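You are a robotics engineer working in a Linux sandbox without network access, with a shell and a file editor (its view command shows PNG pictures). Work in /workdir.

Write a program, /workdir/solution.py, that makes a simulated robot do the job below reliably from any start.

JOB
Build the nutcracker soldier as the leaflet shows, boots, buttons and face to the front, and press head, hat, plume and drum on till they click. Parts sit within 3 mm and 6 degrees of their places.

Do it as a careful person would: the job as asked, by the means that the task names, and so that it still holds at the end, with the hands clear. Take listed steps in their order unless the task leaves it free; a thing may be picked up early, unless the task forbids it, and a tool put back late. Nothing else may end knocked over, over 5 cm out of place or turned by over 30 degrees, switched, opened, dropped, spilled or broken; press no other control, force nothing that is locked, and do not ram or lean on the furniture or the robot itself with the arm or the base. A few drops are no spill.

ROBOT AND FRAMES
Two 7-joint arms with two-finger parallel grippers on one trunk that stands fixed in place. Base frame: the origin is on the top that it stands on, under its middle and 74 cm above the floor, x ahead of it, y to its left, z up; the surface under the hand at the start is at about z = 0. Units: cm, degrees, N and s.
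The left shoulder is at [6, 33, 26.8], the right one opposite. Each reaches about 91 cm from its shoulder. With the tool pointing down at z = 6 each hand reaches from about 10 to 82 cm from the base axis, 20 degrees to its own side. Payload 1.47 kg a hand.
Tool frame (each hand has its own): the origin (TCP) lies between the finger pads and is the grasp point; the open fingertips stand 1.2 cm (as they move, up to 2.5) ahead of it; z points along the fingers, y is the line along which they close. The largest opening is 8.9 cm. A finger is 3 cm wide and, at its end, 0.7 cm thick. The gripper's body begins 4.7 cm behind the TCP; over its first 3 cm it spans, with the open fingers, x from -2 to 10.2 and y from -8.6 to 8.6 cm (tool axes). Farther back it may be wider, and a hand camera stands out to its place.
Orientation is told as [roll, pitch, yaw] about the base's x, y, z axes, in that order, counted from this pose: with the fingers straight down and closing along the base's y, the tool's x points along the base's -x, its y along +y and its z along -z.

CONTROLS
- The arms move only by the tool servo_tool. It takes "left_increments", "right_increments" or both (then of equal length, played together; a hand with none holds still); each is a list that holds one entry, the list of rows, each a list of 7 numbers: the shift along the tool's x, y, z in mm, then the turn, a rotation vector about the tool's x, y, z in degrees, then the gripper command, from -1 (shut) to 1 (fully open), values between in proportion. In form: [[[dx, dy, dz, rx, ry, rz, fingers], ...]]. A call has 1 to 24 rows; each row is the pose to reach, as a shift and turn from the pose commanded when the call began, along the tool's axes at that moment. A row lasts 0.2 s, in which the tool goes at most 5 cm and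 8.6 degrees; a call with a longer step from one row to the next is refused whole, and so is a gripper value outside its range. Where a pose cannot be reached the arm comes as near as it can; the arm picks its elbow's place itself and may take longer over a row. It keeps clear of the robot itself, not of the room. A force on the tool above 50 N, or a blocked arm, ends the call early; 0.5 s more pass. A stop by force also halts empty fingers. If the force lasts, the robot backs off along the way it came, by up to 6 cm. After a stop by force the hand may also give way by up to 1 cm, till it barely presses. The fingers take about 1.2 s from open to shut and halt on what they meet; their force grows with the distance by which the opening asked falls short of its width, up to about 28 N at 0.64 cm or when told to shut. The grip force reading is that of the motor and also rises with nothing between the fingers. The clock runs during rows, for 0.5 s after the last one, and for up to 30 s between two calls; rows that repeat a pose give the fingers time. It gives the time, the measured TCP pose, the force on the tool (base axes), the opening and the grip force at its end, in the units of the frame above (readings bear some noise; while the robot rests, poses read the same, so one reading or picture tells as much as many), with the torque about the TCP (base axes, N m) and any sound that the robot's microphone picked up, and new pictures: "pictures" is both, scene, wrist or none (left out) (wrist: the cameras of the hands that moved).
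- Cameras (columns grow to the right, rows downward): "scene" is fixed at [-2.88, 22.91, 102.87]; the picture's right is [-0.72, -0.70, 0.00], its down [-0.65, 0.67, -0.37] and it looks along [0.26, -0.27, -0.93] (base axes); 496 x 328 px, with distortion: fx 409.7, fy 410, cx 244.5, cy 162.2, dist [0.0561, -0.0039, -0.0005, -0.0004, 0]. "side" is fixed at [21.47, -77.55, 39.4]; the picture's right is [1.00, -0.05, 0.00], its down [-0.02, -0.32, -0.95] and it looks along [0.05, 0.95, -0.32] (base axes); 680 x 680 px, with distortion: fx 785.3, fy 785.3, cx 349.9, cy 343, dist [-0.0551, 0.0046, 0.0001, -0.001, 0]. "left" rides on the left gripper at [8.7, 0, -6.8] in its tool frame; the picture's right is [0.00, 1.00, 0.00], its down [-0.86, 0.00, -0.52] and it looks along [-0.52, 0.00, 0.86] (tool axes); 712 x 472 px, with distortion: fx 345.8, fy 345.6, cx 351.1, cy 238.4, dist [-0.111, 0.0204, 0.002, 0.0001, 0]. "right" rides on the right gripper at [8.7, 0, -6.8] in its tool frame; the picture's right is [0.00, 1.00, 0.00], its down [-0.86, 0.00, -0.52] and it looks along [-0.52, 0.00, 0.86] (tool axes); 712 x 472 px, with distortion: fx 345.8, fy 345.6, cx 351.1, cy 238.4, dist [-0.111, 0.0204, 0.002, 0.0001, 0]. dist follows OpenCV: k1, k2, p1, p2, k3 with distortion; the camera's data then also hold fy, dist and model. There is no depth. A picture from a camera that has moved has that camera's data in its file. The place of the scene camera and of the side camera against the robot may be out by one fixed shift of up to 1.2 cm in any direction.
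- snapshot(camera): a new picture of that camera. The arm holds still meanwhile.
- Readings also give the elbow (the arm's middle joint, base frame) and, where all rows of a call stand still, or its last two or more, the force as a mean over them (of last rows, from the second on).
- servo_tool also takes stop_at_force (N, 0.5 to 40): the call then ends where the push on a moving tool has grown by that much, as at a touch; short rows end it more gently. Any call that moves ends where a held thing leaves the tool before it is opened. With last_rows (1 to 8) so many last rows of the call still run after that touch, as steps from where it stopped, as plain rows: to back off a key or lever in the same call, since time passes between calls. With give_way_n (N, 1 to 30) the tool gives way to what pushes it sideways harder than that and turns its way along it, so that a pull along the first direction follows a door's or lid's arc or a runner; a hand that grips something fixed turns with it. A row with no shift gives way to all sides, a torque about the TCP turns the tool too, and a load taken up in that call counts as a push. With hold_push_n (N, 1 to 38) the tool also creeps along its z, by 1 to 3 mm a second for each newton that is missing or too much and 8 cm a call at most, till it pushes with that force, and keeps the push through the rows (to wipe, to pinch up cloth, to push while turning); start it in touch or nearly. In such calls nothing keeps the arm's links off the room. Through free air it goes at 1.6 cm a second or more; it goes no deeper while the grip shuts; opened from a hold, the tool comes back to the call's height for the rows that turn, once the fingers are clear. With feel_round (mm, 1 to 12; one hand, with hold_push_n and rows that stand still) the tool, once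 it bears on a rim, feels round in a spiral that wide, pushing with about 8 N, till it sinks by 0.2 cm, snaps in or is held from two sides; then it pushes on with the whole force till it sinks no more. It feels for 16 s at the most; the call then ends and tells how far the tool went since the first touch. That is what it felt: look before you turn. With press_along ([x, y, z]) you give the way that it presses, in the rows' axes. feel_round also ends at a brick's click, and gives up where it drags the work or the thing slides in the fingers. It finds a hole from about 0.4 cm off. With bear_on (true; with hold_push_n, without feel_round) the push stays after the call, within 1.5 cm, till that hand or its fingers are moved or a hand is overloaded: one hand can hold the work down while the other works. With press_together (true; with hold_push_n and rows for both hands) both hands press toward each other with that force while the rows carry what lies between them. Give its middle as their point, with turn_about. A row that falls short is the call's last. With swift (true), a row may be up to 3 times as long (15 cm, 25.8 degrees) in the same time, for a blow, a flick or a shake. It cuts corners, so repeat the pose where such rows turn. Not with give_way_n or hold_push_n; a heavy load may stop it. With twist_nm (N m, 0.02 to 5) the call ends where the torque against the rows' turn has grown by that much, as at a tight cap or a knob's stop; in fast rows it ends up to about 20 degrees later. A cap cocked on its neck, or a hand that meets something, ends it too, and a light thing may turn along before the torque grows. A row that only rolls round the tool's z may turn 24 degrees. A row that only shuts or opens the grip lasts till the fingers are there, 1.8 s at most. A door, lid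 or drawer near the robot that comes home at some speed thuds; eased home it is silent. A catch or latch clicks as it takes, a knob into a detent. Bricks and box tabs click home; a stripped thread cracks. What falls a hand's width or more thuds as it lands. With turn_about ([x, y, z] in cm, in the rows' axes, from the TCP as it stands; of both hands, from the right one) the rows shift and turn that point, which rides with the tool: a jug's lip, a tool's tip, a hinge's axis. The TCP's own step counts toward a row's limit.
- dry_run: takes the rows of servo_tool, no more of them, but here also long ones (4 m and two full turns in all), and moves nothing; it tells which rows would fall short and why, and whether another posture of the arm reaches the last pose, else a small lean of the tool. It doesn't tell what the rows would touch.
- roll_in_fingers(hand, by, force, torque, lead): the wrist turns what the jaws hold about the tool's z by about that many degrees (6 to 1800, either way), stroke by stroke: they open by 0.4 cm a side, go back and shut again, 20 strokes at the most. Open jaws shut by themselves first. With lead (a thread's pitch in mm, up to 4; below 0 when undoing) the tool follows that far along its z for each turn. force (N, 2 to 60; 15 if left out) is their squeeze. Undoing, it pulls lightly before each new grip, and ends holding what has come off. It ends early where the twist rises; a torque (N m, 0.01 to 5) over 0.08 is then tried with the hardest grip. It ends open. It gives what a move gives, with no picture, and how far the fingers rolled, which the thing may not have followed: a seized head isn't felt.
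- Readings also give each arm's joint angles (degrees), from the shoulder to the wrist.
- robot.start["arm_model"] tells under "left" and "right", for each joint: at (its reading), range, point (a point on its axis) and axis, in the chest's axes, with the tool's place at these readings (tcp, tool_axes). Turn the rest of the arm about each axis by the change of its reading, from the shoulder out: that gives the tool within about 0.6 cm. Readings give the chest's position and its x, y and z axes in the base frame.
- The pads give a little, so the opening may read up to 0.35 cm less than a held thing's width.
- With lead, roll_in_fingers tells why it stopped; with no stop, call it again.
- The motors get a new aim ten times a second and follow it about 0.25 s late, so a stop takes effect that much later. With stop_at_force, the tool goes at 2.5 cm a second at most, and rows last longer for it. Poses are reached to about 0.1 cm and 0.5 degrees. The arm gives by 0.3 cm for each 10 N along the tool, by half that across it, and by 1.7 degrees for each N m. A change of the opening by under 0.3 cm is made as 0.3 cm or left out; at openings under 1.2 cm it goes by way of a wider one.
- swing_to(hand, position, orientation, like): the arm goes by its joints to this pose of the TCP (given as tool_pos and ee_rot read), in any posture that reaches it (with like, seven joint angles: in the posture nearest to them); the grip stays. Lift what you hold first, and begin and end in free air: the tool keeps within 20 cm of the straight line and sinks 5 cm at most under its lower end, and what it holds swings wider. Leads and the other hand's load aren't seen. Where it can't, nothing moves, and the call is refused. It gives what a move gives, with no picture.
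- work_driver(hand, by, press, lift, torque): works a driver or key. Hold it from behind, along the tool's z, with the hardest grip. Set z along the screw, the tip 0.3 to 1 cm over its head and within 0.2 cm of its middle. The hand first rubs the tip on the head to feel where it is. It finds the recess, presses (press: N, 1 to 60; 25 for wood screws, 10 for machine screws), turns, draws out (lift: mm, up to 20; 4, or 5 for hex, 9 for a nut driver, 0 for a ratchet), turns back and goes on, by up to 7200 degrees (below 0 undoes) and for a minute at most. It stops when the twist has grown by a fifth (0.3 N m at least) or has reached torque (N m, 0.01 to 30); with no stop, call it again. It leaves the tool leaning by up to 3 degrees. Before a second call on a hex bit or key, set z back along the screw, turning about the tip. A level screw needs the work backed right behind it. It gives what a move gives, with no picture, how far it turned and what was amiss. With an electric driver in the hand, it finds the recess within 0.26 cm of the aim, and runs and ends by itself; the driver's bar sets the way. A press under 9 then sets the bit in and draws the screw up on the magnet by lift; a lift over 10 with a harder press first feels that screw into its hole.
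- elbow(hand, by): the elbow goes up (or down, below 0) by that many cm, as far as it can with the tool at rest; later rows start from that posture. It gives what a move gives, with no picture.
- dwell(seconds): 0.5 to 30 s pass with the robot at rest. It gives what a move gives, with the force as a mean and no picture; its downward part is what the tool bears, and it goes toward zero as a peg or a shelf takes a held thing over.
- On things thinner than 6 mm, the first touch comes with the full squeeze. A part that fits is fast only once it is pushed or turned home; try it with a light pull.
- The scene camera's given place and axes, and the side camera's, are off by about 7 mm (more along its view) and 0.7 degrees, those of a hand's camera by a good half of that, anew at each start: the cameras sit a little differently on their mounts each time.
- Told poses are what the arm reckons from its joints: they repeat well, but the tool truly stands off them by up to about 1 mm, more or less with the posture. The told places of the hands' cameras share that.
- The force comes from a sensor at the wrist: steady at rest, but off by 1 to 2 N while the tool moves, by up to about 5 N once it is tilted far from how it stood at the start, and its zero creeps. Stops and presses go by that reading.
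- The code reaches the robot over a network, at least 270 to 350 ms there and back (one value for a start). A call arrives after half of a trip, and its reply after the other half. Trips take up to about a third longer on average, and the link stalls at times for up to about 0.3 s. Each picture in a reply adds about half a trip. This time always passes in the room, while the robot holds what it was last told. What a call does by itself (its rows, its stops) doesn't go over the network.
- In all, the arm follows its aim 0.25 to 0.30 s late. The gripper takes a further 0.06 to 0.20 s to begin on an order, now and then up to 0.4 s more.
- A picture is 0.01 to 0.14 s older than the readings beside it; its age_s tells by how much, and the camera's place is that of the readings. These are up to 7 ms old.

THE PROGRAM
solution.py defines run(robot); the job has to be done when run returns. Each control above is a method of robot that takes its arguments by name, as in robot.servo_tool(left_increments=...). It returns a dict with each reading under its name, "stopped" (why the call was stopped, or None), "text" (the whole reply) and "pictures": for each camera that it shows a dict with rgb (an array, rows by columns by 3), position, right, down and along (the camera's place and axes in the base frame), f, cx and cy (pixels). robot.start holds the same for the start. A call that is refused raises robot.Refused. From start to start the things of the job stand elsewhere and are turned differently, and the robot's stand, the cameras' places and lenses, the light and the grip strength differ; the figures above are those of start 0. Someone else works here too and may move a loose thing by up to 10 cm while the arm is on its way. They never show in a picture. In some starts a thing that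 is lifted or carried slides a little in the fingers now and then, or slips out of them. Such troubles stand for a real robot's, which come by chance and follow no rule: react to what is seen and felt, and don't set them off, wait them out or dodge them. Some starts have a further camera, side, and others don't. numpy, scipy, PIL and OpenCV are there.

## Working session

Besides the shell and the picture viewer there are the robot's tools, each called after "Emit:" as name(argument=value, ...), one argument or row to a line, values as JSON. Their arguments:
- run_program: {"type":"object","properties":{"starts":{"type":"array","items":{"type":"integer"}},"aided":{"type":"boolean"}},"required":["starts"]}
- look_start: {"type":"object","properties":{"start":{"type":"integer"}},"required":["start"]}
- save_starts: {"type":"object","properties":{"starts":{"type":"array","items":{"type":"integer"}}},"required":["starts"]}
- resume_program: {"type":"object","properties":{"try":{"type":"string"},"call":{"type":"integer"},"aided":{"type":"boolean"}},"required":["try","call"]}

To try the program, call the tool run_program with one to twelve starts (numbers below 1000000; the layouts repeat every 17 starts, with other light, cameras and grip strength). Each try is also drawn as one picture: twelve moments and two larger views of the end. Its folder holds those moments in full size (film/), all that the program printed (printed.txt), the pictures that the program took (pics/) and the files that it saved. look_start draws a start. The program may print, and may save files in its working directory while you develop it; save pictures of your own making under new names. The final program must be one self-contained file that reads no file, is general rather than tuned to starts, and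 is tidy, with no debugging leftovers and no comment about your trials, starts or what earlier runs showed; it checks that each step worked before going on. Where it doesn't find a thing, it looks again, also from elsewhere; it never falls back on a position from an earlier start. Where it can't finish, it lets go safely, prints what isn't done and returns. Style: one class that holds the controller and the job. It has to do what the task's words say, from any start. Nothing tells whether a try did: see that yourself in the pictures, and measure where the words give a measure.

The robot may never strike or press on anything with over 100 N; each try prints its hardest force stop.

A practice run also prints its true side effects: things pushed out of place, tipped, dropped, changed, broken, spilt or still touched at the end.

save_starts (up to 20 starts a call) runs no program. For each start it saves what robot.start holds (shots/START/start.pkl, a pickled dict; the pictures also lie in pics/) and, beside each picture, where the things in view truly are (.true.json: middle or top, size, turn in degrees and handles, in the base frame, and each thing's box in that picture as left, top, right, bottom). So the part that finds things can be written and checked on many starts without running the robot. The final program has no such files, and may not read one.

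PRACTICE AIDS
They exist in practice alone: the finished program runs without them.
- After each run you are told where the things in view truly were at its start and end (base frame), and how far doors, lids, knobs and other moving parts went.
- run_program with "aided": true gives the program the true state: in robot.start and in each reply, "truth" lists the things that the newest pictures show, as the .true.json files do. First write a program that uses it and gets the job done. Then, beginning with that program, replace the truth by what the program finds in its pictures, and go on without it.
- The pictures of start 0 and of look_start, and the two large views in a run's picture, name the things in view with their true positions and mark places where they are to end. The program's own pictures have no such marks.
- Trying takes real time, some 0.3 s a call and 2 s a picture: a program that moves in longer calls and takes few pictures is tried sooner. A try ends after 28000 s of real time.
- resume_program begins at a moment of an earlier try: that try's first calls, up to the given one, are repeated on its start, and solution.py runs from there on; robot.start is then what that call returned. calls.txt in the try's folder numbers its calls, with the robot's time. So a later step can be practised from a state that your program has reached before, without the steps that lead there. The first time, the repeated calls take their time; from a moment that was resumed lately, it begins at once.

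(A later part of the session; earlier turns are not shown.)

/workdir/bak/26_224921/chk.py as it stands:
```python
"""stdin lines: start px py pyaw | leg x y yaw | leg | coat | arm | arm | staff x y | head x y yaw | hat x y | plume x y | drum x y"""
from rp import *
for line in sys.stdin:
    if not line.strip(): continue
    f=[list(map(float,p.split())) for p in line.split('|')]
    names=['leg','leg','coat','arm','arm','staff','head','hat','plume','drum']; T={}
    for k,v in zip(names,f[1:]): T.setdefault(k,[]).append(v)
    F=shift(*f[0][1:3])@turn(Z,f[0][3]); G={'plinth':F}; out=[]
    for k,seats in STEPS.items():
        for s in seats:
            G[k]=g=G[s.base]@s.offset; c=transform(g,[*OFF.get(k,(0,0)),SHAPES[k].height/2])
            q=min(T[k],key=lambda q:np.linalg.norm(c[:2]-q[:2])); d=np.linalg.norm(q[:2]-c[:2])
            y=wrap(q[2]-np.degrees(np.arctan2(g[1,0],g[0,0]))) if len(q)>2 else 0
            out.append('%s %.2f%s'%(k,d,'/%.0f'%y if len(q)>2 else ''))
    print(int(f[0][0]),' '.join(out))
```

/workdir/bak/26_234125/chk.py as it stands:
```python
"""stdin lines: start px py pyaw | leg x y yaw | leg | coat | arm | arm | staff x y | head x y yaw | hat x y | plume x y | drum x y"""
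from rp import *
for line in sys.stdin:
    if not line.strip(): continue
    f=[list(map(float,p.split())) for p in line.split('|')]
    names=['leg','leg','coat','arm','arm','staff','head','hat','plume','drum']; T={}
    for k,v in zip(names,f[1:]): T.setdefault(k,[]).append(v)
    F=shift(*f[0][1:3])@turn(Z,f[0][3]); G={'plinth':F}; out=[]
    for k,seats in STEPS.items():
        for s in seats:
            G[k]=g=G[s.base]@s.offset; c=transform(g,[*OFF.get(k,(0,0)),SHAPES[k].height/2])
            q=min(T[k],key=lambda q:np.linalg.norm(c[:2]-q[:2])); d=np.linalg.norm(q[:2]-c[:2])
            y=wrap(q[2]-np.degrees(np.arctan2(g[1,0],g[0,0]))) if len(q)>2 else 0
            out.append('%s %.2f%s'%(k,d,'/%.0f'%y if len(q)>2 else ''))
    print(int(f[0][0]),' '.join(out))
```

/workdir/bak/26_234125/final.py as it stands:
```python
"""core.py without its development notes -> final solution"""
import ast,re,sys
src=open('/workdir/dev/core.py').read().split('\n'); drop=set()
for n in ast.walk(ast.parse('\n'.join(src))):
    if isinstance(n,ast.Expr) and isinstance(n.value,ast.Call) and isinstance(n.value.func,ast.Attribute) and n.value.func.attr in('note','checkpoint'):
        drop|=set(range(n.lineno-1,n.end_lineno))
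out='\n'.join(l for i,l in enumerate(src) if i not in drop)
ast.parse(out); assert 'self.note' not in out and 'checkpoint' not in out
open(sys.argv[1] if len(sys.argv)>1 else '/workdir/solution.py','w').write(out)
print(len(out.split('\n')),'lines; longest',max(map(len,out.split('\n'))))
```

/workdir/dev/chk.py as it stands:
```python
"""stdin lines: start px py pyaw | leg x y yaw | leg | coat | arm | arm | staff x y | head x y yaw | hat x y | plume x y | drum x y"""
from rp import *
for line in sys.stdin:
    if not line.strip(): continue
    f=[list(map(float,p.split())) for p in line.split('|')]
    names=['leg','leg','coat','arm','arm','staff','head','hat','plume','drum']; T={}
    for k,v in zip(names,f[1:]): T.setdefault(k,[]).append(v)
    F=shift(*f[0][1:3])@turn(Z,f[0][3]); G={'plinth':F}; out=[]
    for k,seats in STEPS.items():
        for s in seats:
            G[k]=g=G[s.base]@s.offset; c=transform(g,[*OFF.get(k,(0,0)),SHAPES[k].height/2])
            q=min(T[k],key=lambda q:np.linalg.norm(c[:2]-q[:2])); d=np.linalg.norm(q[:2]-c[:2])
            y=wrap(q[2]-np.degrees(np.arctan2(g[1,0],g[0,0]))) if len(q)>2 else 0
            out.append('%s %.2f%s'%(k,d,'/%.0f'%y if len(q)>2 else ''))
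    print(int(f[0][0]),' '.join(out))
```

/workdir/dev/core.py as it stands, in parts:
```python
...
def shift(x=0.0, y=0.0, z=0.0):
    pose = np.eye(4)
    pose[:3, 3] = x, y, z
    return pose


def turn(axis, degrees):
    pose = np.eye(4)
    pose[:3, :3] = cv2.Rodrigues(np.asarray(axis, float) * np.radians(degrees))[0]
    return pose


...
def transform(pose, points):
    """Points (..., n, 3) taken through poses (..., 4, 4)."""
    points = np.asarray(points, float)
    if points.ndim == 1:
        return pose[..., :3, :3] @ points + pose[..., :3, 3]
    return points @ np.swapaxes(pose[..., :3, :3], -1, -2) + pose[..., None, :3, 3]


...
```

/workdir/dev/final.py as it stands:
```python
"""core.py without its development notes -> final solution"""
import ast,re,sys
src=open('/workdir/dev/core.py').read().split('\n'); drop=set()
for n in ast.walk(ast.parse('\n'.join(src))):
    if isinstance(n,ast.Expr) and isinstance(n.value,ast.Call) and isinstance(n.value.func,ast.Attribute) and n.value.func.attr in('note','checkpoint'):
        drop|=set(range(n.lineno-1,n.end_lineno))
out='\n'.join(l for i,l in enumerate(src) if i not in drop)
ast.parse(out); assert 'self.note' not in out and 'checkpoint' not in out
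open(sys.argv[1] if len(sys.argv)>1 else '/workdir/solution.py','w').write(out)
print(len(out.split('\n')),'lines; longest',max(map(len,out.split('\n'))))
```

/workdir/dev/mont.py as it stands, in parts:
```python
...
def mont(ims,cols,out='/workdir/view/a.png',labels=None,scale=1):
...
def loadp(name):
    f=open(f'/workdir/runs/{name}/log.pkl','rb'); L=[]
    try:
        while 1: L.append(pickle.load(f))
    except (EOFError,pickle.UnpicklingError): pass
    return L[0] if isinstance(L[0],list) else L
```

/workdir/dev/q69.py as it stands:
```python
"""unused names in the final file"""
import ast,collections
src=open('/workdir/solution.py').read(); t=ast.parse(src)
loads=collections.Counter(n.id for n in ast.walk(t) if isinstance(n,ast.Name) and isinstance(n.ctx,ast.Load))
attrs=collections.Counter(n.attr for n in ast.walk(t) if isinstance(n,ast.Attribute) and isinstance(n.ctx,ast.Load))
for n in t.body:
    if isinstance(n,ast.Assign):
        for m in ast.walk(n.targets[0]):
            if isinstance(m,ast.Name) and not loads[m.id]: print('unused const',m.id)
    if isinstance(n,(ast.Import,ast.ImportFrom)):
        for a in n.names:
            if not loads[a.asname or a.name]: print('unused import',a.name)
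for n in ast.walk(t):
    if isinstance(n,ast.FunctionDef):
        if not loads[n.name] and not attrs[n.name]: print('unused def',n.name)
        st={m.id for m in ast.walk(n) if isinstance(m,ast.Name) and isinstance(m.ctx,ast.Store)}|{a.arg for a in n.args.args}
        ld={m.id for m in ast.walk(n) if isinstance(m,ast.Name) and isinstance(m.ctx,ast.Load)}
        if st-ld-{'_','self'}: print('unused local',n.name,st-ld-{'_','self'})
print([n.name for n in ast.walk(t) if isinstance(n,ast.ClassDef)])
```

```bash
cd /workdir/dev; python final.py; python q69.py; diff final_044.py ../solution.py; cp ../solution.py final_046.py; sh bak.sh
```

```text
2476 lines; longest 120
unused local exposed {'row'}
unused def run
unused def __init__
['Builder']
722,723c722,726
< def distinct(shape_, poses, merit, count):
<     """The indices of the best poses that differ clearly from each other."""
---
> def distinct(shape_, poses, merit, count, crowding=0.0):
>     """The indices of the best poses that differ clearly from each other.
> 
>     With crowding, each one that is chosen counts by that share of its merit against its neighbours.
>     """
728c731,733
<         merit[np.linalg.norm(marks - marks[chosen[-1]], axis=2).max(1) < 1.2] = -np.inf
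---
>         apart = np.linalg.norm(marks - marks[chosen[-1]], axis=2)
>         merit[apart[:, :2].mean(1) < shape_.height] -= crowding * abs(merit.max())
>         merit[apart.max(1) < 1.2] = -np.inf
1214,1215c1219,1220
<     def backdrop(self, views, skip=()):
<         """Works out what each view would show without the skipped things."""
---
>     def backdrop(self, views, skip=(), anew=False):
>         """Works out what each view would show without the skipped things; anew, the robot and the room too."""
1217c1222,1223
<             if view.costs is None:
---
>             fresh = anew or view.costs is None
>             if fresh:
1225c1231
<             if view.costs is None:
---
>             if fresh:
1284c1290
<             rests = rests[distinct(shape_, resting(shape_, rests, slabs), merit, keep)]
---
>             rests = rests[distinct(shape_, resting(shape_, rests, slabs), merit, keep, 0.1 * (scale > 0.5))]
1483a1490
>         slabs = [self.things["rack"], self.things["plinth"]]
1488,1490c1495,1498
<             if thing.name == "leaflet":
<                 slabs = [self.things["rack"], self.things["plinth"]]
<                 self.fit([self.at_rest(slab) for slab in slabs], views, (10, 7, 5, 3), calibrate=True)
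---
>             if thing.name == "rack":
>                 self.fit([self.at_rest(slab) for slab in slabs], views, (20, 14, 10, 7, 5, 3), calibrate=True)
>                 self.backdrop(views, anew=True)
>             elif thing.name == "leaflet":
```

Emit:
run_program(
  starts=[159,167,168,169,170,171,172,173,174,175,176,177],
  aided=false,
)

```text
start 159: the program ran to its end; ended at 1405 s after 471 calls; force stops 0; side effects: none; picture: runs/046_start159/film.png
truly, at the start (base frame, cm): nutcracker plinth middle [21.9, 6.6, 1.6], turned -43.0 degrees; booted leg middle [3.0, 10.1, 1.1], turned -59.0 degrees; booted leg middle [9.1, 22.6, 4.8], turned 51.0 degrees; soldier coat middle [-1.7, -13.6, 3.9], turned 137.0 degrees; soldier arm middle [39.3, 26.9, 3.7], turned -100.0 degrees; soldier arm middle [14.1, -10.5, 3.7], turned 150.0 degrees; gilt staff middle [30.7, 22.8, 8.3], turned -92.0 degrees; soldier head middle [16.8, -27.1, 1.9], turned -103.0 degrees; soldier hat middle [27.1, -7.2, 1.9], turned 5.0 degrees; hat plume middle [30.8, 28.7, 3.2], turned -92.0 degrees; toy drum middle [25.8, -22.4, 1.4], turned -103.0 degrees; nutcracker leaflet middle [50.2, -0.8, 13.3], turned -89.0 degrees; art brush middle [29.0, 48.2, 12.6], turned -72.0 degrees; art brush middle [30.0, 48.8, 12.6], turned -40.0 degrees; art brush middle [30.5, 50.5, 12.6], turned 8.0 degrees; art brush middle [29.8, 51.5, 12.5], turned 5.0 degrees
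truly, at the end (base frame, cm): nutcracker plinth middle [21.7, 6.8, 1.6], turned -42.0 degrees; booted leg middle [22.8, 6.1, 5.3], turned -43.0 degrees; booted leg middle [20.9, 7.8, 5.3], turned -40.0 degrees; soldier coat middle [22.2, 7.3, 12.7], turned -42.0 degrees; soldier arm middle [24.2, 5.6, 11.6], turned -40.0 degrees; soldier arm middle [20.2, 9.1, 11.6], turned 138.0 degrees; gilt staff middle [16.7, 9.6, 8.2], turned 116.0 degrees; soldier head middle [22.1, 7.1, 17.8], turned -40.0 degrees; soldier hat middle [22.2, 7.3, 20.9], turned 130.0 degrees; hat plume middle [22.2, 7.3, 23.6], turned -175.0 degrees; toy drum middle [22.9, 1.8, 3.2], turned -162.0 degrees
The coat slid in the fingers.
The coat slipped out of the fingers.
The head has not clicked yet.
The staff is not true yet.
The staff is not true yet.
The staff is not true yet.
The arm is not true yet.
The arm is not true yet.
The arm is not true yet.
The arm is not true yet.
The soldier is built.

start 167: the program ran to its end; ended at 1188 s after 388 calls; force stops 0; side effects: none; picture: runs/046_start167/film.png
truly, at the start (base frame, cm): nutcracker plinth middle [35.3, 14.5, 1.6], turned 93.0 degrees; booted leg middle [53.7, 33.4, 1.1], turned -3.0 degrees; booted leg middle [24.4, 32.6, 4.8], turned 16.0 degrees; soldier coat middle [31.1, -22.8, 3.9], turned -101.0 degrees; soldier arm middle [19.9, 12.3, 3.7], turned -112.0 degrees; soldier arm middle [48.0, 22.3, 3.7], turned 29.0 degrees; gilt staff middle [35.7, 35.7, 8.3], turned -100.0 degrees; soldier head middle [30.7, -11.3, 1.9], turned -165.0 degrees; soldier hat middle [48.0, 4.4, 1.9], turned -155.0 degrees; hat plume middle [36.6, 41.6, 3.2], turned -100.0 degrees; toy drum middle [46.9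, -13.6, 1.4], turned -107.0 degrees; nutcracker leaflet middle [65.4, 10.7, 13.3], turned -90.0 degrees; drying rack middle [29.2, 39.8, 1.2], turned -100.0 degrees; art brush middle [44.0, 63.2, 12.6], turned -72.0 degrees; art brush middle [45.0, 63.8, 12.6], turned -40.0 degrees; art brush middle [45.5, 65.5, 12.6], turned 8.0 degrees
truly, at the end (base frame, cm): nutcracker plinth middle [35.3, 14.6, 1.6], turned 93.0 degrees; booted leg middle [35.1, 13.3, 5.3], turned 93.0 degrees; booted leg middle [35.0, 15.8, 5.3], turned 93.0 degrees; soldier coat middle [34.6, 14.5, 12.7], turned 93.0 degrees; soldier arm middle [34.6, 11.9, 11.6], turned -89.0 degrees; soldier arm middle [34.4, 17.3, 11.6], turned 94.0 degrees; gilt staff middle [36.9, 9.1, 8.2], turned 9.0 degrees; soldier head middle [34.8, 14.5, 17.8], turned 93.0 degrees; soldier hat middle [34.6, 14.5, 20.9], turned -77.0 degrees; hat plume middle [34.6, 14.5, 23.6], turned 94.0 degrees; toy drum middle [37.9, 19.0, 3.2], turned 77.0 degrees
The head has not clicked yet.
The arm is not true yet.
The soldier is built.

start 168: the program ran to its end; ended at 1016 s after 333 calls; force stops 0; side effects: none; picture: runs/046_start168/film.png
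truly, at the start (base frame, cm): nutcracker plinth middle [44.2, 13.6, 1.6], turned 70.0 degrees; booted leg middle [15.2, 44.2, 1.1], turned -100.0 degrees; booted leg middle [34.3, 49.0, 4.8], turned 25.0 degrees; soldier coat middle [12.2, -0.4, 3.9], turned 75.0 degrees; soldier arm middle [28.7, 16.2, 3.7], turned 5.0 degrees; soldier arm middle [50.6, 25.9, 3.7], turned 162.0 degrees; gilt staff middle [48.8, 35.8, 8.3], turned -98.0 degrees; soldier head middle [31.1, -12.7, 1.9], turned -13.0 degrees; soldier hat middle [48.2, -4.2, 1.9], turned 110.0 degrees; hat plume middle [49.5, 41.7, 3.2], turned -98.0 degrees; toy drum middle [39.1, -10.7, 1.4], turned -60.0 degrees; art brush middle [44.0, 63.2, 12.6], turned -72.0 degrees; art brush middle [45.0, 63.8, 12.6], turned -40.0 degrees; art brush middle [45.5, 65.5, 12.6], turned 8.0 degrees; art brush middle [44.8, 66.5, 12.5], turned 5.0 degrees; tall glass middle [43.3, 65.1, 7.5], turned -90.0 degrees
truly, at the end (base frame, cm): nutcracker plinth middle [44.2, 13.5, 1.6], turned 70.0 degrees; booted leg middle [43.5, 12.4, 5.3], turned 72.0 degrees; booted leg middle [44.4, 14.8, 5.3], turned 71.0 degrees; soldier coat middle [43.5, 13.8, 12.7], turned 70.0 degrees; soldier arm middle [42.5, 11.3, 11.6], turned -112.0 degrees; soldier arm middle [44.3, 16.3, 11.6], turned 70.0 degrees; gilt staff middle [43.4, 7.8, 8.2], turned 139.0 degrees; soldier head middle [43.7, 13.7, 17.8], turned 69.0 degrees; soldier hat middle [43.5, 13.8, 20.9], turned 172.0 degrees; hat plume middle [43.5, 13.8, 23.6], turned -20.0 degrees; toy drum middle [48.3, 16.6, 3.2], turned 11.0 degrees
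The leg did not go in.
The leg did not go in.
The leg slid in the fingers.
The head slid in the fingers.
The head is not true yet.
The head has not clicked yet.
The arm is not true yet.
The staff is not true yet.
The arm is not true yet.
The arm is not true yet.
The soldier is built.

start 169: the program ran to its end; ended at 980 s after 333 calls; force stops 0; side effects: none; picture: runs/046_start169/film.png
truly, at the start (base frame, cm): nutcracker plinth middle [20.3, -2.7, 1.6], turned 157.0 degrees; booted leg middle [19.6, 13.9, 1.0], turned -1.0 degrees; booted leg middle [35.7, 35.7, 1.0], turned 161.0 degrees; soldier coat middle [11.7, 12.1, 3.9], turned -93.0 degrees; soldier arm middle [5.0, 14.3, 3.7], turned -119.0 degrees; soldier arm middle [48.1, 31.7, 3.7], turned 125.0 degrees; gilt staff middle [34.1, 21.1, 8.3], turned -98.0 degrees; soldier head middle [24.5, -14.8, 2.6], turned -125.0 degrees; soldier hat middle [35.3, -10.9, 1.9], turned -75.0 degrees; hat plume middle [34.8, 27.0, 3.2], turned -98.0 degrees; toy drum middle [19.5, -22.2, 1.4], turned -113.0 degrees; nutcracker leaflet middle [52.2, 5.2, 13.3], turned -84.0 degrees; drying rack middle [27.4, 24.9, 1.2], turned -98.0 degrees; art brush middle [34.0, 53.2, 12.6], turned -72.0 degrees; art brush middle [35.0, 53.8, 12.6], turned -40.0 degrees; art brush middle [35.5, 55.5, 12.6], turned 8.0 degrees
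truly, at the end (base frame, cm): nutcracker plinth middle [20.7, -2.8, 1.6], turned 157.0 degrees; booted leg middle [19.4, -2.5, 5.3], turned 158.0 degrees; booted leg middle [21.7, -3.5, 5.3], turned 158.0 degrees; soldier coat middle [20.4, -3.5, 12.7], turned 157.0 degrees; soldier arm middle [17.9, -2.5, 11.6], turned 156.0 degrees; soldier arm middle [22.8, -4.5, 11.6], turned -22.0 degrees; gilt staff middle [26.3, -3.8, 8.2], turned 139.0 degrees; soldier head middle [20.5, -3.3, 17.8], turned 157.0 degrees; soldier hat middle [20.4, -3.5, 20.9], turned -39.0 degrees; hat plume middle [20.4, -3.5, 23.6], turned 172.0 degrees; toy drum middle [17.8, 1.5, 3.2], turned -75.0 degrees
The head has not clicked yet.
The arm is not true yet.
The arm is not true yet.
The soldier is built.

start 170: the program ran to its end; ended at 1262 s after 407 calls; force stops 0; side effects: none; picture: runs/046_start170/film.png
truly, at the start (base frame, cm): nutcracker plinth middle [27.9, 0.7, 1.6], turned -99.0 degrees; booted leg middle [27.8, 38.4, 1.1], turned 180.0 degrees; booted leg middle [21.4, 11.7, 4.8], turned -87.0 degrees; soldier coat middle [13.2, -0.2, 3.9], turned -19.0 degrees; soldier arm middle [4.2, 7.6, 3.7], turned 60.0 degrees; soldier arm middle [20.4, 35.2, 0.7], turned -81.0 degrees; gilt staff middle [28.7, 19.1, 8.3], turned -90.0 degrees; soldier head middle [18.4, -24.3, 2.6], turned -114.0 degrees; soldier hat middle [13.3, -13.8, 1.9], turned -120.0 degrees; hat plume middle [28.5, 25.0, 3.2], turned -90.0 degrees; toy drum middle [35.1, -27.6, 1.4], turned -72.0 degrees; nutcracker leaflet middle [50.3, 3.5, 13.3], turned -91.0 degrees; drying rack middle [21.5, 22.0, 1.2], turned -90.0 degrees; art brush middle [29.0, 48.2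, 12.6], turned -72.0 degrees; art brush middle [30.0, 48.8, 12.6], turned -40.0 degrees; art brush middle [30.5, 50.5, 12.6], turned 8.0 degrees
truly, at the end (base frame, cm): nutcracker plinth middle [28.0, 0.6, 1.6], turned -99.0 degrees; booted leg middle [28.0, -0.7, 5.3], turned -98.0 degrees; booted leg middle [28.4, 1.8, 5.3], turned -99.0 degrees; soldier coat middle [28.8, 0.5, 12.7], turned -99.0 degrees; soldier arm middle [29.1, 3.1, 11.6], turned 82.0 degrees; soldier arm middle [28.4, -2.1, 11.6], turned -98.0 degrees; gilt staff middle [27.6, 6.3, 8.2], turned 36.0 degrees; soldier head middle [28.5, 0.6, 17.8], turned -99.0 degrees; soldier hat middle [28.8, 0.5, 20.9], turned -113.0 degrees; hat plume middle [28.8, 0.5, 23.6], turned 35.0 degrees; toy drum middle [24.5, -3.2, 3.2], turned 9.0 degrees
The leg is not true yet.
The arm is not true yet.
The head has not clicked yet.
The arm is not true yet.
The staff is not true yet.
The arm is not true yet.
The soldier is built.

start 171: the program ran to its end; ended at 1389 s after 469 calls; force stops 0; side effects: none; picture: runs/046_start171/film.png
truly, at the start (base frame, cm): nutcracker plinth middle [38.7, -1.9, 1.6], turned -80.0 degrees; booted leg middle [46.2, 21.0, 1.1], turned 170.0 degrees; booted leg middle [18.6, 22.6, 4.8], turned -32.0 degrees; soldier coat middle [13.8, 5.1, 3.9], turned -91.0 degrees; soldier arm middle [21.7, 6.0, 3.7], turned 104.0 degrees; soldier arm middle [29.1, 38.7, 3.7], turned 48.0 degrees; gilt staff middle [42.2, 25.1, 8.3], turned -88.0 degrees; soldier head middle [25.3, -11.0, 1.9], turned -147.0 degrees; soldier hat middle [40.5, -14.4, 1.9], turned -161.0 degrees; hat plume middle [41.8, 30.9, 3.2], turned -88.0 degrees; toy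 drum middle [29.6, -22.5, 1.4], turned -117.0 degrees; nutcracker leaflet middle [57.6, 7.2, 13.3], turned -89.0 degrees; drying rack middle [34.9, 27.7, 1.2], turned -88.0 degrees; wood stain tin middle [36.5, -44.0, 5.9], turned -105.0 degrees; art brush middle [39.0, 53.2, 12.6], turned -72.0 degrees; art brush middle [40.0, 53.8, 12.6], turned -40.0 degrees
truly, at the end (base frame, cm): nutcracker plinth middle [38.7, -1.8, 1.6], turned -79.0 degrees; booted leg middle [39.2, -2.9, 5.3], turned -82.0 degrees; booted leg middle [38.7, -0.5, 5.3], turned -79.0 degrees; soldier coat middle [39.5, -1.6, 12.7], turned -79.0 degrees; soldier arm middle [39.1, 1.0, 11.6], turned 101.0 degrees; soldier arm middle [39.9, -4.3, 11.6], turned -81.0 degrees; gilt staff middle [36.6, 3.7, 8.2], turned -170.0 degrees; soldier head middle [39.2, -1.7, 17.8], turned -79.0 degrees; soldier hat middle [39.5, -1.6, 20.9], turned 117.0 degrees; hat plume middle [39.5, -1.6, 23.6], turned 146.0 degrees; toy drum middle [36.7, -6.5, 3.2], turned 119.0 degrees
The leg slid in the fingers.
The head slid in the fingers.
The head has not clicked yet.
The arm is not true yet.
The staff is not true yet.
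The staff is not true yet.
The staff is not true yet.
The staff is not true yet.
The arm is not true yet.
The arm is not true yet.
The staff is not true yet.
The staff is not true yet.
The staff is not true yet.
The soldier is built.

start 172: the program ran to its end; ended at 1004 s after 330 calls; force stops 0; side effects: none; picture: runs/046_start172/film.png
truly, at the start (base frame, cm): nutcracker plinth middle [29.4, 5.1, 1.6], turned -149.0 degrees; booted leg middle [26.0, 45.7, 1.1], turned -149.0 degrees; booted leg middle [41.8, 41.3, 4.8], turned 42.0 degrees; soldier coat middle [23.9, -10.2, 3.9], turned -62.0 degrees; soldier arm middle [31.9, 18.0, 3.7], turned 148.0 degrees; soldier arm middle [37.7, 17.7, 3.7], turned 126.0 degrees; gilt staff middle [36.4, 28.6, 8.3], turned -82.0 degrees; soldier head middle [19.0, -18.7, 1.9], turned 132.0 degrees; soldier hat middle [34.8, -7.4, 1.9], turned -107.0 degrees; hat plume middle [35.4, 34.4, 3.2], turned -82.0 degrees; toy drum middle [39.5, -19.7, 1.4], turned -129.0 degrees; nutcracker leaflet middle [59.4, -0.8, 13.3], turned -87.0 degrees; drying rack middle [28.9, 30.5, 1.2], turned -82.0 degrees; art brush middle [39.0, 58.2, 12.6], turned -72.0 degrees; art brush middle [40.0, 58.8, 12.6], turned -40.0 degrees; art brush middle [40.5, 60.5, 12.6], turned 8.0 degrees
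truly, at the end (base frame, cm): nutcracker plinth middle [29.3, 5.1, 1.6], turned -149.0 degrees; booted leg middle [30.5, 5.6, 5.3], turned -150.0 degrees; booted leg middle [28.4, 4.3, 5.3], turned -150.0 degrees; soldier coat middle [29.7, 4.4, 12.7], turned -148.0 degrees; soldier arm middle [27.4, 3.1, 11.6], turned -149.0 degrees; soldier arm middle [32.0, 5.8, 11.6], turned 32.0 degrees; gilt staff middle [33.3, 9.1, 8.2], turned 95.0 degrees; soldier head middle [29.6, 4.7, 17.8], turned -149.0 degrees; soldier hat middle [29.7, 4.4, 20.9], turned -107.0 degrees; hat plume middle [29.7, 4.4, 23.6], turned 30.0 degrees; toy drum middle [24.2, 5.3, 3.2], turned -22.0 degrees
The head has not clicked yet.
The arm is not true yet.
The arm is not true yet.
The staff is not true yet.
The staff is not true yet.
The soldier is built.

start 173: the program ran to its end; ended at 1200 s after 382 calls; force stops 0; side effects: none; picture: runs/046_start173/film.png
truly, at the start (base frame, cm): nutcracker plinth middle [34.3, 11.5, 1.6], turned 119.0 degrees; booted leg middle [45.9, 28.8, 1.1], turned -124.0 degrees; booted leg middle [29.0, 27.7, 4.8], turned 74.0 degrees; soldier coat middle [19.9, -18.1, 3.9], turned -44.0 degrees; soldier arm middle [46.7, 51.1, 3.7], turned 119.0 degrees; soldier arm middle [48.4, 45.0, 3.7], turned -19.0 degrees; gilt staff middle [41.8, 35.6, 8.3], turned -91.0 degrees; soldier head middle [25.2, -5.8, 1.9], turned 70.0 degrees; soldier hat middle [42.6, -3.8, 1.9], turned 138.0 degrees; hat plume middle [41.8, 41.5, 3.2], turned -91.0 degrees; toy drum middle [35.9, -16.7, 1.4], turned 6.0 degrees; art brush middle [44.0, 63.2, 12.6], turned -72.0 degrees; art brush middle [45.0, 63.8, 12.6], turned -40.0 degrees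; art brush middle [45.5, 65.5, 12.6], turned 8.0 degrees; art brush middle [44.8, 66.5, 12.5], turned 5.0 degrees; tall glass middle [43.3, 65.1, 7.5], turned -90.0 degrees
truly, at the end (base frame, cm): nutcracker plinth middle [34.5, 11.4, 1.6], turned 120.0 degrees; booted leg middle [34.9, 10.1, 5.3], turned 119.0 degrees; booted leg middle [33.7, 12.3, 5.3], turned 120.0 degrees; soldier coat middle [33.8, 11.0, 12.7], turned 120.0 degrees; soldier arm middle [32.6, 13.3, 11.6], turned 118.0 degrees; soldier arm middle [35.1, 8.6, 11.6], turned -62.0 degrees; gilt staff middle [38.3, 7.1, 8.2], turned -61.0 degrees; soldier head middle [34.1, 11.1, 17.8], turned 121.0 degrees; soldier hat middle [33.8, 11.0, 20.9], turned 161.0 degrees; hat plume middle [33.8, 11.0, 23.6], turned 60.0 degrees; toy drum middle [34.8, 16.5, 3.2], turned 105.0 degrees
The coat slid in the fingers.
The head has not clicked yet.
The hat slid in the fingers.
The arm is not true yet.
The leg is not true yet.
The staff is not true yet.
The staff is not true yet.
The arm is not true yet.
The arm is not true yet.
The soldier is built.

start 174: the program ran to its end; ended at 1026 s after 344 calls; force stops 0; side effects: none; picture: runs/046_start174/film.png
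truly, at the start (base frame, cm): nutcracker plinth middle [31.6, -3.6, 1.6], turned -79.0 degrees; booted leg middle [26.4, 11.3, 1.0], turned 36.0 degrees; booted leg middle [18.1, -10.6, 4.8], turned -72.0 degrees; soldier coat middle [5.6, -10.5, 3.9], turned 127.0 degrees; soldier arm middle [20.3, 35.3, 3.7], turned 57.0 degrees; soldier arm middle [11.2, 20.7, 3.7], turned -139.0 degrees; gilt staff middle [34.3, 21.2, 8.3], turned -85.0 degrees; soldier head middle [13.4, -21.9, 2.6], turned -58.0 degrees; soldier hat middle [29.8, -16.7, 1.9], turned -145.0 degrees; hat plume middle [33.7, 27.1, 3.2], turned -85.0 degrees; toy drum middle [26.1, -31.9, 1.4], turned -174.0 degrees; nutcracker leaflet middle [52.3, -3.5, 13.3], turned -98.0 degrees; wood stain tin middle [31.5, -49.0, 5.9], turned -105.0 degrees; drying rack middle [27.0, 23.5, 1.2], turned -85.0 degrees; art brush middle [34.0, 48.2, 12.6], turned -72.0 degrees; art brush middle [35.0, 48.8, 12.6], turned -40.0 degrees
truly, at the end (base frame, cm): nutcracker plinth middle [31.5, -3.7, 1.6], turned -78.0 degrees; booted leg middle [32.1, -4.8, 5.3], turned -78.0 degrees; booted leg middle [31.5, -2.4, 5.3], turned -76.0 degrees; soldier coat middle [32.3, -3.5, 12.7], turned -78.0 degrees; soldier arm middle [32.9, -6.1, 11.6], turned -78.0 degrees; soldier arm middle [31.8, -0.8, 11.6], turned 101.0 degrees; gilt staff middle [29.1, 1.5, 8.2], turned 144.0 degrees; soldier head middle [32.1, -3.6, 17.8], turned -78.0 degrees; soldier hat middle [32.4, -3.5, 20.9], turned 47.0 degrees; hat plume middle [32.4, -3.5, 23.6], turned -168.0 degrees; toy drum middle [29.7, -8.5, 3.2], turned -71.0 degrees
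The leg is not true yet.
The head has not clicked yet.
The staff is not true yet.
The staff is not true yet.
The staff is not true yet.
The arm is not true yet.
The soldier is built.

start 175: the program ran to its end; ended at 916 s after 298 calls; force stops 0; side effects: none; picture: runs/046_start175/film.png
truly, at the start (base frame, cm): nutcracker plinth middle [35.5, -1.6, 1.6], turned -51.0 degrees; booted leg middle [18.5, 26.1, 2.3], turned 108.0 degrees; booted leg middle [45.1, 18.5, 4.8], turned 63.0 degrees; soldier coat middle [31.8, -35.5, 3.9], turned -39.0 degrees; soldier arm middle [15.0, 4.2, 3.7], turned -111.0 degrees; soldier arm middle [17.7, 17.1, 3.7], turned -109.0 degrees; gilt staff middle [38.1, 22.3, 8.3], turned -90.0 degrees; soldier head middle [24.2, -16.5, 2.6], turned -78.0 degrees; soldier hat middle [21.1, -6.4, 1.9], turned -91.0 degrees; hat plume middle [38.2, 28.3, 3.2], turned -90.0 degrees; toy drum middle [36.0, -18.3, 1.4], turned -80.0 degrees; nutcracker leaflet middle [58.3, 2.9, 13.3], turned -89.0 degrees; art brush middle [39.0, 48.2, 12.6], turned -72.0 degrees; drying rack middle [31.1, 25.4, 1.2], turned -90.0 degrees; art brush middle [40.0, 48.8, 12.6], turned -40.0 degrees; art brush middle [40.5, 50.5, 12.6], turned 8.0 degrees
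truly, at the end (base frame, cm): nutcracker plinth middle [35.4, -1.6, 1.6], turned -50.0 degrees; booted leg middle [36.5, -2.4, 5.3], turned -51.0 degrees; booted leg middle [34.8, -0.4, 5.3], turned -51.0 degrees; soldier coat middle [36.1, -1.1, 12.7], turned -50.0 degrees; soldier arm middle [37.9, -3.0, 11.6], turned -50.0 degrees; soldier arm middle [34.3, 1.0, 11.6], turned 130.0 degrees; gilt staff middle [30.9, 1.9, 8.2], turned 81.0 degrees; soldier head middle [35.9, -1.3, 17.8], turned -49.0 degrees; soldier hat middle [36.1, -1.1, 20.9], turned 114.0 degrees; hat plume middle [36.1, -1.1, 23.6], turned 10.0 degrees; toy drum middle [36.1, -6.7, 3.2], turned -55.0 degrees
The leg slid in the fingers.
The leg is not true yet.
The head has not clicked yet.
The arm is not true yet.
The soldier is built.

start 176: the program ran to its end; ended at 1254 s after 427 calls; force stops 0; side effects: none; picture: runs/046_start176/film.png
truly, at the start (base frame, cm): nutcracker plinth middle [21.9, 6.6, 1.6], turned -43.0 degrees; booted leg middle [3.0, 10.1, 1.1], turned -59.0 degrees; booted leg middle [9.1, 22.6, 4.8], turned 51.0 degrees; soldier coat middle [-1.7, -13.6, 3.9], turned 137.0 degrees; soldier arm middle [39.3, 26.9, 3.7], turned -100.0 degrees; soldier arm middle [14.1, -10.5, 3.7], turned 150.0 degrees; gilt staff middle [30.7, 22.8, 8.3], turned -92.0 degrees; soldier head middle [16.8, -27.1, 1.9], turned -103.0 degrees; soldier hat middle [27.1, -7.2, 1.9], turned 5.0 degrees; hat plume middle [30.8, 28.7, 3.2], turned -92.0 degrees; toy drum middle [25.8, -22.4, 1.4], turned -103.0 degrees; art brush middle [30.0, 48.8, 12.6], turned -40.0 degrees; art brush middle [30.5, 50.5, 12.6], turned 8.0 degrees; art brush middle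 [29.0, 48.2, 12.6], turned -72.0 degrees; art brush middle [29.8, 51.5, 12.5], turned 5.0 degrees; nutcracker leaflet middle [50.2, -0.8, 13.3], turned -89.0 degrees
truly, at the end (base frame, cm): nutcracker plinth middle [21.9, 6.7, 1.6], turned -43.0 degrees; booted leg middle [23.0, 6.1, 5.3], turned -44.0 degrees; booted leg middle [21.2, 7.8, 5.3], turned -43.0 degrees; soldier coat middle [22.5, 7.3, 12.7], turned -42.0 degrees; soldier arm middle [24.5, 5.6, 11.6], turned -42.0 degrees; soldier arm middle [20.4, 9.1, 11.6], turned 138.0 degrees; gilt staff middle [17.0, 9.6, 8.2], turned 107.0 degrees; soldier head middle [22.3, 7.1, 17.8], turned -40.0 degrees; soldier hat middle [22.5, 7.3, 20.9], turned -80.0 degrees; hat plume middle [22.5, 7.3, 23.6], turned -161.0 degrees; toy drum middle [23.2, 1.8, 3.2], turned -178.0 degrees
The head has not clicked yet.
The staff is not true yet.
The staff is not true yet.
The staff is not true yet.
The staff is not true yet.
The arm is not true yet.
The soldier is built.

start 177: the program ran to its end; ended at 1138 s after 381 calls; force stops 0; side effects: none; picture: runs/046_start177/film.png
truly, at the start (base frame, cm): nutcracker plinth middle [32.6, -1.9, 1.6], turned -59.0 degrees; booted leg middle [53.6, 24.4, 1.5], turned -86.0 degrees; booted leg middle [41.9, 12.5, 4.8], turned 40.0 degrees; soldier coat middle [11.5, -20.6, 3.9], turned 179.0 degrees; soldier arm middle [22.7, 13.2, 3.7], turned -65.0 degrees; soldier arm middle [19.9, 4.5, 3.7], turned -151.0 degrees; gilt staff middle [42.2, 24.7, 8.3], turned -81.0 degrees; soldier head middle [20.8, -21.1, 1.9], turned 167.0 degrees; soldier hat middle [42.6, -15.8, 1.9], turned -72.0 degrees; hat plume middle [41.1, 30.5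, 3.2], turned -81.0 degrees; toy drum middle [34.4, -21.1, 1.4], turned 66.0 degrees; nutcracker leaflet middle [58.8, -4.6, 13.3], turned -91.0 degrees; drying rack middle [34.7, 26.4, 1.2], turned -81.0 degrees; art brush middle [39.0, 48.2, 12.6], turned -72.0 degrees; art brush middle [40.0, 48.8, 12.6], turned -40.0 degrees; art brush middle [40.5, 50.5, 12.6], turned 8.0 degrees
truly, at the end (base frame, cm): nutcracker plinth middle [32.7, -1.9, 1.6], turned -58.0 degrees; booted leg middle [33.6, -2.8, 5.3], turned -58.0 degrees; booted leg middle [32.3, -0.6, 5.3], turned -59.0 degrees; soldier coat middle [33.4, -1.4, 12.7], turned -58.0 degrees; soldier arm middle [32.1, 0.9, 11.6], turned 123.0 degrees; soldier arm middle [34.8, -3.7, 11.6], turned -60.0 degrees; gilt staff middle [28.7, 2.3, 8.2], turned 121.0 degrees; soldier head middle [33.2, -1.6, 17.8], turned -58.0 degrees; soldier hat middle [33.4, -1.4, 20.9], turned -162.0 degrees; hat plume middle [33.4, -1.4, 23.6], turned 152.0 degrees; toy drum middle [32.6, -7.0, 3.2], turned 98.0 degrees
The head has not clicked yet.
The staff is not true yet.
The staff is not true yet.
The staff is not true yet.
The arm is not true yet.
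The arm is not true yet.
The soldier is built.
```

```bash
cd /workdir/dev; python chk.py <<'EOF'
159 21.7 6.8 -42|22.8 6.1 -43|20.9 7.8 -40|22.2 7.3 -42|24.2 5.6 -40|20.2 9.1 138|16.7 9.6|22.1 7.1 -40|22.2 7.3|22.2 7.3|22.9 1.8
167 35.3 14.6 93|35.1 13.3 93|35.0 15.8 93|34.6 14.5 93|34.6 11.9 -89|34.4 17.3 94|36.9 9.1|34.8 14.5 93|34.6 14.5|34.6 14.5|37.9 19.0
168 44.2 13.5 70|43.5 12.4 72|44.4 14.8 71|43.5 13.8 70|42.5 11.3 -112|44.3 16.3 70|43.4 7.8|43.7 13.7 69|43.5 13.8|43.5 13.8|48.3 16.6
169 20.7 -2.8 157|19.4 -2.5 158|21.7 -3.5 158|20.4 -3.5 157|17.9 -2.5 156|22.8 -4.5 -22|26.3 -3.8|20.5 -3.3 157|20.4 -3.5|20.4 -3.5|17.8 1.5
170 28.0 0.6 -99|28.0 -0.7 -98|28.4 1.8 -99|28.8 0.5 -99|29.1 3.1 82|28.4 -2.1 -98|27.6 6.3|28.5 0.6 -99|28.8 0.5|28.8 0.5|24.5 -3.2
171 38.7 -1.8 -79|39.2 -2.9 -82|38.7 -0.5 -79|39.5 -1.6 -79|39.1 1.0 101|39.9 -4.3 -81|36.6 3.7|39.2 -1.7 -79|39.5 -1.6|39.5 -1.6|36.7 -6.5
172 29.3 5.1 -149|30.5 5.6 -150|28.4 4.3 -150|29.7 4.4 -148|27.4 3.1 -149|32.0 5.8 32|33.3 9.1|29.6 4.7 -149|29.7 4.4|29.7 4.4|24.2 5.3
173 34.5 11.4 120|34.9 10.1 119|33.7 12.3 120|33.8 11.0 120|32.6 13.3 118|35.1 8.6 -62|38.3 7.1|34.1 11.1 121|33.8 11.0|33.8 11.0|34.8 16.5
174 31.5 -3.7 -78|32.1 -4.8 -78|31.5 -2.4 -76|32.3 -3.5 -78|32.9 -6.1 -78|31.8 -0.8 101|29.1 1.5|32.1 -3.6 -78|32.4 -3.5|32.4 -3.5|29.7 -8.5
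175 35.4 -1.6 -50|36.5 -2.4 -51|34.8 -0.4 -51|36.1 -1.1 -50|37.9 -3.0 -50|34.3 1.0 130|30.9 1.9|35.9 -1.3 -49|36.1 -1.1|36.1 -1.1|36.1 -6.7
176 21.9 6.7 -43|23.0 6.1 -44|21.2 7.8 -43|22.5 7.3 -42|24.5 5.6 -42|20.4 9.1 138|17.0 9.6|22.3 7.1 -40|22.5 7.3|22.5 7.3|23.2 1.8
177 32.7 -1.9 -58|33.6 -2.8 -58|32.3 -0.6 -59|33.4 -1.4 -58|32.1 0.9 123|34.8 -3.7 -60|28.7 2.3|33.2 -1.6 -58|33.4 -1.4|33.4 -1.4|32.6 -7.0
EOF
cmp ../solution.py final_046.py && echo same; cmp ../solution.py ../runs/046_start177/solution.py && echo same_as_run; grep -n "open(\|pickle\|truth\|^import\|^from" ../solution.py; head -30 ../solution.py
python - <<'EOF'
import cv2,numpy as np,glob
from mont import mont
ims=[];lab=[]
for s in [159]+list(range(167,178)):
    im=cv2.imread(f'/workdir/runs/046_start{s}/film.png')[...,::-1]; ims.append(im[600:,:640]); lab.append(s)
mont(ims,3,labels=lab,scale=.8)
EOF
```

```text
159 leg 0.09/-1 leg 0.09/2 coat 0.10/0 arm 0.03/2 arm 0.10/0 head 0.12/2 hat 0.10 plume 0.10 staff 0.07 drum 0.13
167 leg 0.07/0 leg 0.05/0 coat 0.11/0 arm 0.11/1 arm 0.04/-2 head 0.09/0 hat 0.11 plume 0.11 staff 0.11 drum 0.05
168 leg 0.06/1 leg 0.03/2 coat 0.06/0 arm 0.07/0 arm 0.05/-2 head 0.03/-1 hat 0.06 plume 0.06 staff 0.03 drum 0.02
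169 leg 0.09/1 leg 0.07/1 coat 0.04/0 arm 0.06/-1 arm 0.07/1 head 0.02/0 hat 0.04 plume 0.04 staff 0.09 drum 0.06
170 leg 0.10/1 leg 0.09/0 coat 0.03/0 arm 0.04/1 arm 0.10/1 head 0.10/0 hat 0.03 plume 0.03 staff 0.09 drum 0.06
171 leg 0.08/-3 leg 0.06/0 coat 0.05/0 arm 0.11/-2 arm 0.13/0 head 0.05/0 hat 0.05 plume 0.05 staff 0.27 drum 0.09
172 leg 0.10/-1 leg 0.12/-1 coat 0.02/1 arm 0.07/0 arm 0.04/1 head 0.08/0 hat 0.02 plume 0.02 staff 0.20 drum 0.03
173 leg 0.09/0 leg 0.08/-1 coat 0.01/0 arm 0.11/-2 arm 0.12/-2 head 0.09/1 hat 0.01 plume 0.01 staff 0.06 drum 0.03
174 leg 0.08/0 leg 0.04/2 coat 0.04/0 arm 0.07/0 arm 0.17/-1 head 0.05/0 hat 0.12 plume 0.12 staff 0.07 drum 0.05
175 leg 0.08/-1 leg 0.06/-1 coat 0.09/0 arm 0.22/0 arm 0.07/0 head 0.09/1 hat 0.09 plume 0.09 staff 0.03 drum 0.08
176 leg 0.04/-1 leg 0.03/0 coat 0.06/1 arm 0.17/1 arm 0.12/1 head 0.02/3 hat 0.06 plume 0.06 staff 0.04 drum 0.10
177 leg 0.02/0 leg 0.08/-1 coat 0.08/0 arm 0.03/-2 arm 0.18/1 head 0.03/0 hat 0.08 plume 0.08 staff 0.09 drum 0.03
same
same_as_run
6:from itertools import product
7:from types import SimpleNamespace as Record
9:import cv2
10:import numpy as np
11:from scipy import ndimage
12:from scipy.spatial import ConvexHull
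13:from scipy.spatial.distance import cdist
14:from scipy.spatial.transform import Rotation
"""Builds the nutcracker soldier with two arms.

Lengths are in cm and angles in degrees. Poses are 4 x 4 matrices in the base frame. In a
part's own frame z runs up its axis from its lowest point and its front faces -y.
"""
from itertools import product
from types import SimpleNamespace as Record

import cv2
import numpy as np
from scipy import ndimage
from scipy.spatial import ConvexHull
from scipy.spatial.distance import cdist
from scipy.spatial.transform import Rotation

HANDS = ("left", "right")
OTHER = {"left": "right", "right": "left"}
X, Y, Z = np.eye(3)
TOOL_DOWN = np.diag([-1.0, 1.0, -1.0, 1.0])
FULL_OPENING = 8.9
TRAVEL_FLOOR = 30.0  # a hand and its load swing above this height
HAND_MARGIN = 0.7    # room wanted round the body of a hand
PAD_BALL = 0.36      # radius of the balls that cover the pads of the fingers
ARM_MARGIN = 1.5     # room wanted round the links of an arm
SELF_MARGIN = 1.6    # the robot keeps its hands about this far from its stand
MARGINAL = 20.0      # the cost of a path that is only good enough when a plan has no other
PARKED = np.array([80.0, -6.0, -135.0, 38.0, 0.0, 135.0, 0.0])  # joints: high up on the arm's own side
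TABLE_MIDDLE, TABLE_HALF = np.array([27.0, 8.0]), np.array([33.0, 48.0])

# Paints. ROOM is any dull colour, ANY is any colour at all, and the last two are patterns.
```

View /workdir/runs/046_start168/film.png

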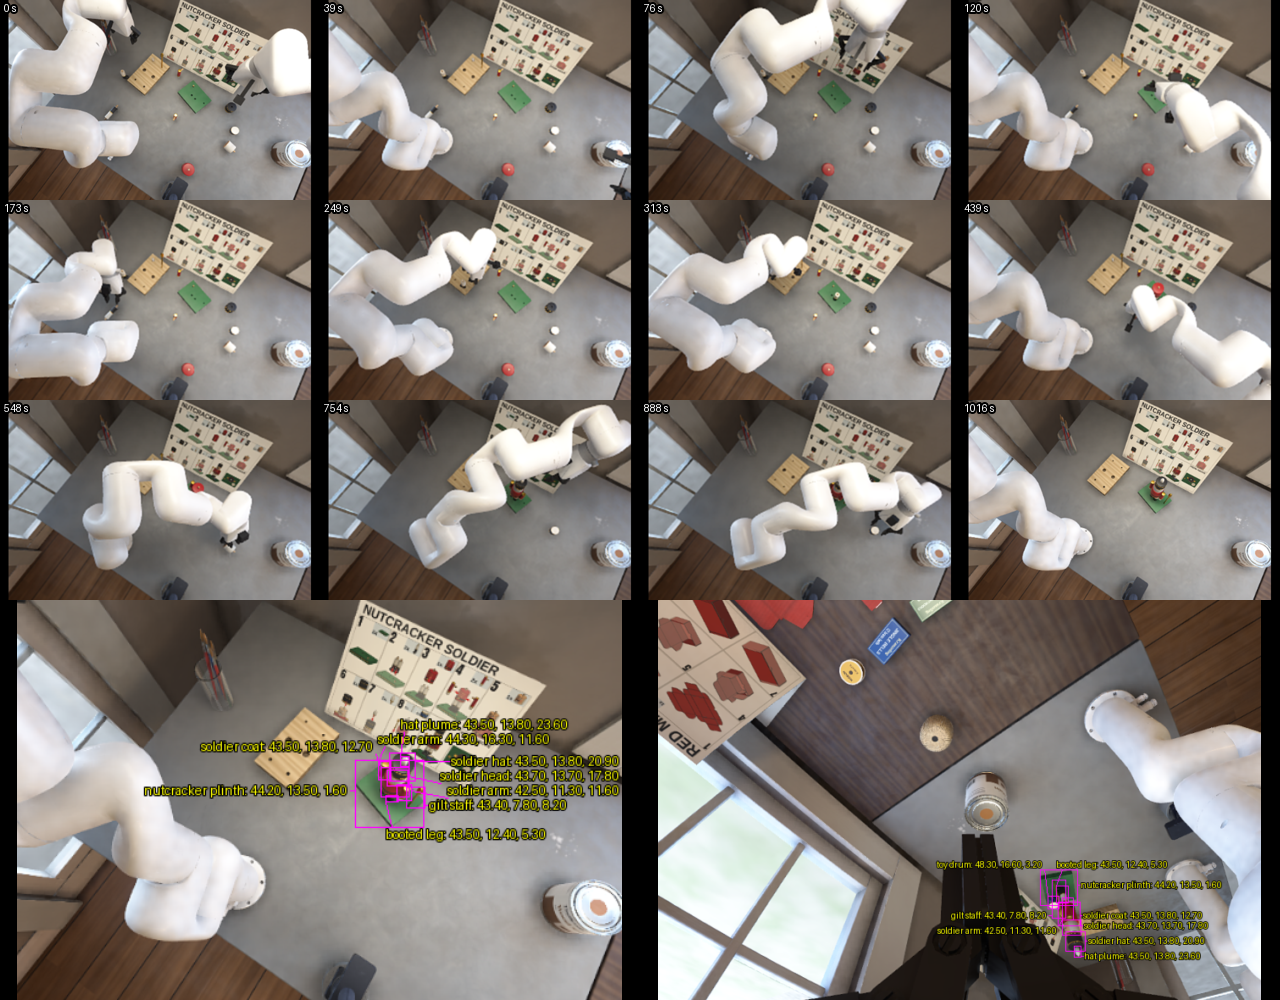

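```bash
cd /workdir/dev; export OMP_NUM_THREADS=1; cat > q92.py <<'EOF'
from rp import *
import re
rows=[]
for f in sorted(glob.glob('/workdir/runs/0[34][0-9]_*/notes.txt')):
    run=f.split('/')[-2]
    if run[:3]<'033': continue
    A=[(int(l.split()[0]),float(l.split()[-1])) for l in open(f) if ' audit staff' in l]
    if not A: continue
    L={r['n']:r for t,r in loadp(run)[1:]}; seq=[]
    for n,fault in A:
        T={}
        for k in range(n-12,n+1):
            for q in L.get(k,{}).get('truth',[]): T[q['name']]=(q,k)
        if 'gilt staff' not in T or 'nutcracker plinth' not in T or T['gilt staff'][1]<n-3: continue
        s,p=T['gilt staff'][0],T['nutcracker plinth'][0]
        goal=transform(shift(*p['centre'][:2])@turn(Z,p['yaw']),(-5.6,-1.2,0))[:2]
        d=np.linalg.norm(np.array(s['centre'][:2])-goal); rows.append((fault*.3,d)); seq.append('%.2f/%.2f'%(fault*.3,d))
    print(run,' '.join(seq))
R=np.array(rows); e=R[:,1]-R[:,0]; m=(R[:,0]>.12)&(R[:,0]<.3); print(len(R),e.mean(),e.std(),m.sum(),e[m].mean(),e[m].std(),e[m].max()); print(s)
EOF
timeout 400 python q92.py
```

```text
033_start115 0.14/0.13 0.04/0.08 0.04/0.08
033_start117 0.26/0.35 0.09/0.03 0.02/0.03 0.02/0.03
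033_start121 0.24/0.31 0.26/0.29 0.04/0.02 0.06/0.12
033_start122 0.21/0.29 0.06/0.08 0.06/0.08 0.04/0.08
033_start123 0.32/0.29 0.26/0.18 0.22/0.18 0.31/0.28 0.01/0.06 0.11/0.09 0.04/0.09 0.09/0.09
033_start124 0.28/0.26 0.04/0.11 0.09/0.08
033_start126 0.28/0.36 0.28/0.36 0.31/0.36 0.29/0.36 0.29/0.36 0.30/0.36 0.29/0.36 0.27/0.36 0.37/0.35
033_start127 0.25/0.24 0.41/0.44 0.39/0.38 0.40/0.39 0.02/0.12 0.04/0.03 0.04/0.03
034_start120 0.27/0.35 0.28/0.30 0.38/0.40 0.31/0.26 0.05/0.05 0.08/0.10
034_start125 0.03/0.06 0.09/0.04 0.09/0.04
034_start126 0.28/0.31 0.04/0.02 0.35/0.39 0.35/0.40 0.37/0.42 0.04/0.02 0.03/0.02
034_start128 0.35/0.34 0.24/0.22 0.39/0.39 0.04/0.04 0.05/0.10 0.05/0.10
034_start129 0.06/0.03 0.06/0.04
034_start130 0.21/0.16 0.32/0.39 0.05/0.08 0.03/0.13 0.04/0.13
034_start131 0.31/0.39 0.34/0.32 0.29/0.32 0.03/0.05 0.06/0.11 0.06/0.11
034_start132 0.05/0.10 0.05/0.05
034_start133 0.38/0.44 0.09/0.11 0.03/0.11
034_start134 0.25/0.29 0.36/0.38 0.05/0.12 0.03/0.13 0.03/0.13
036_start1016 0.29/0.27 0.39/0.38 0.03/0.10 0.06/0.05 0.04/0.05
036_start1017 0.05/0.05 0.05/0.10 0.03/0.10
036_start1018 0.35/0.43 0.11/0.07 0.11/0.03 0.05/0.03
036_start1020 0.30/0.34 0.05/0.09 0.05/0.02 0.05/0.02
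036_start1021 0.03/0.05 0.08/0.05
036_start1022 0.11/0.09 0.04/0.01 0.04/0.07 0.03/0.08 0.04/0.02 0.03/0.08 0.04/0.11 0.06/0.06 0.02/0.06 0.04/0.02 0.08/0.06 0.05/0.04
042_start1038 0.05/0.15 0.09/0.09
042_start1045 0.14/0.04 0.03/0.10
042_start1046 0.02/0.04 0.03/0.03 0.02/0.03 0.07/0.03
042_start1048 0.28/0.25 0.05/0.08 0.04/0.07 0.04/0.07
042_start1049 0.27/0.21 0.06/0.05 0.03/0.05
042_start1050 0.03/0.10 0.04/0.08
042_start1051 0.07/0.09 0.05/0.09
042_start1053 0.05/0.03 0.05/0.04
042_start1065 0.37/0.39 0.05/0.08 0.05/0.08
141 0.01836749195516645 0.04273863679943249 28 0.020875467026353227 0.05514650603470267 0.09060949351295683
{'name': 'gilt staff', 'centre': [32.5, 5.7, 8.2], 'size': [1.4, 1.4, 15.6], 'yaw': 144.0, 'tilt': 0, 'foot_top_z': [0.4, 16.0]}
```

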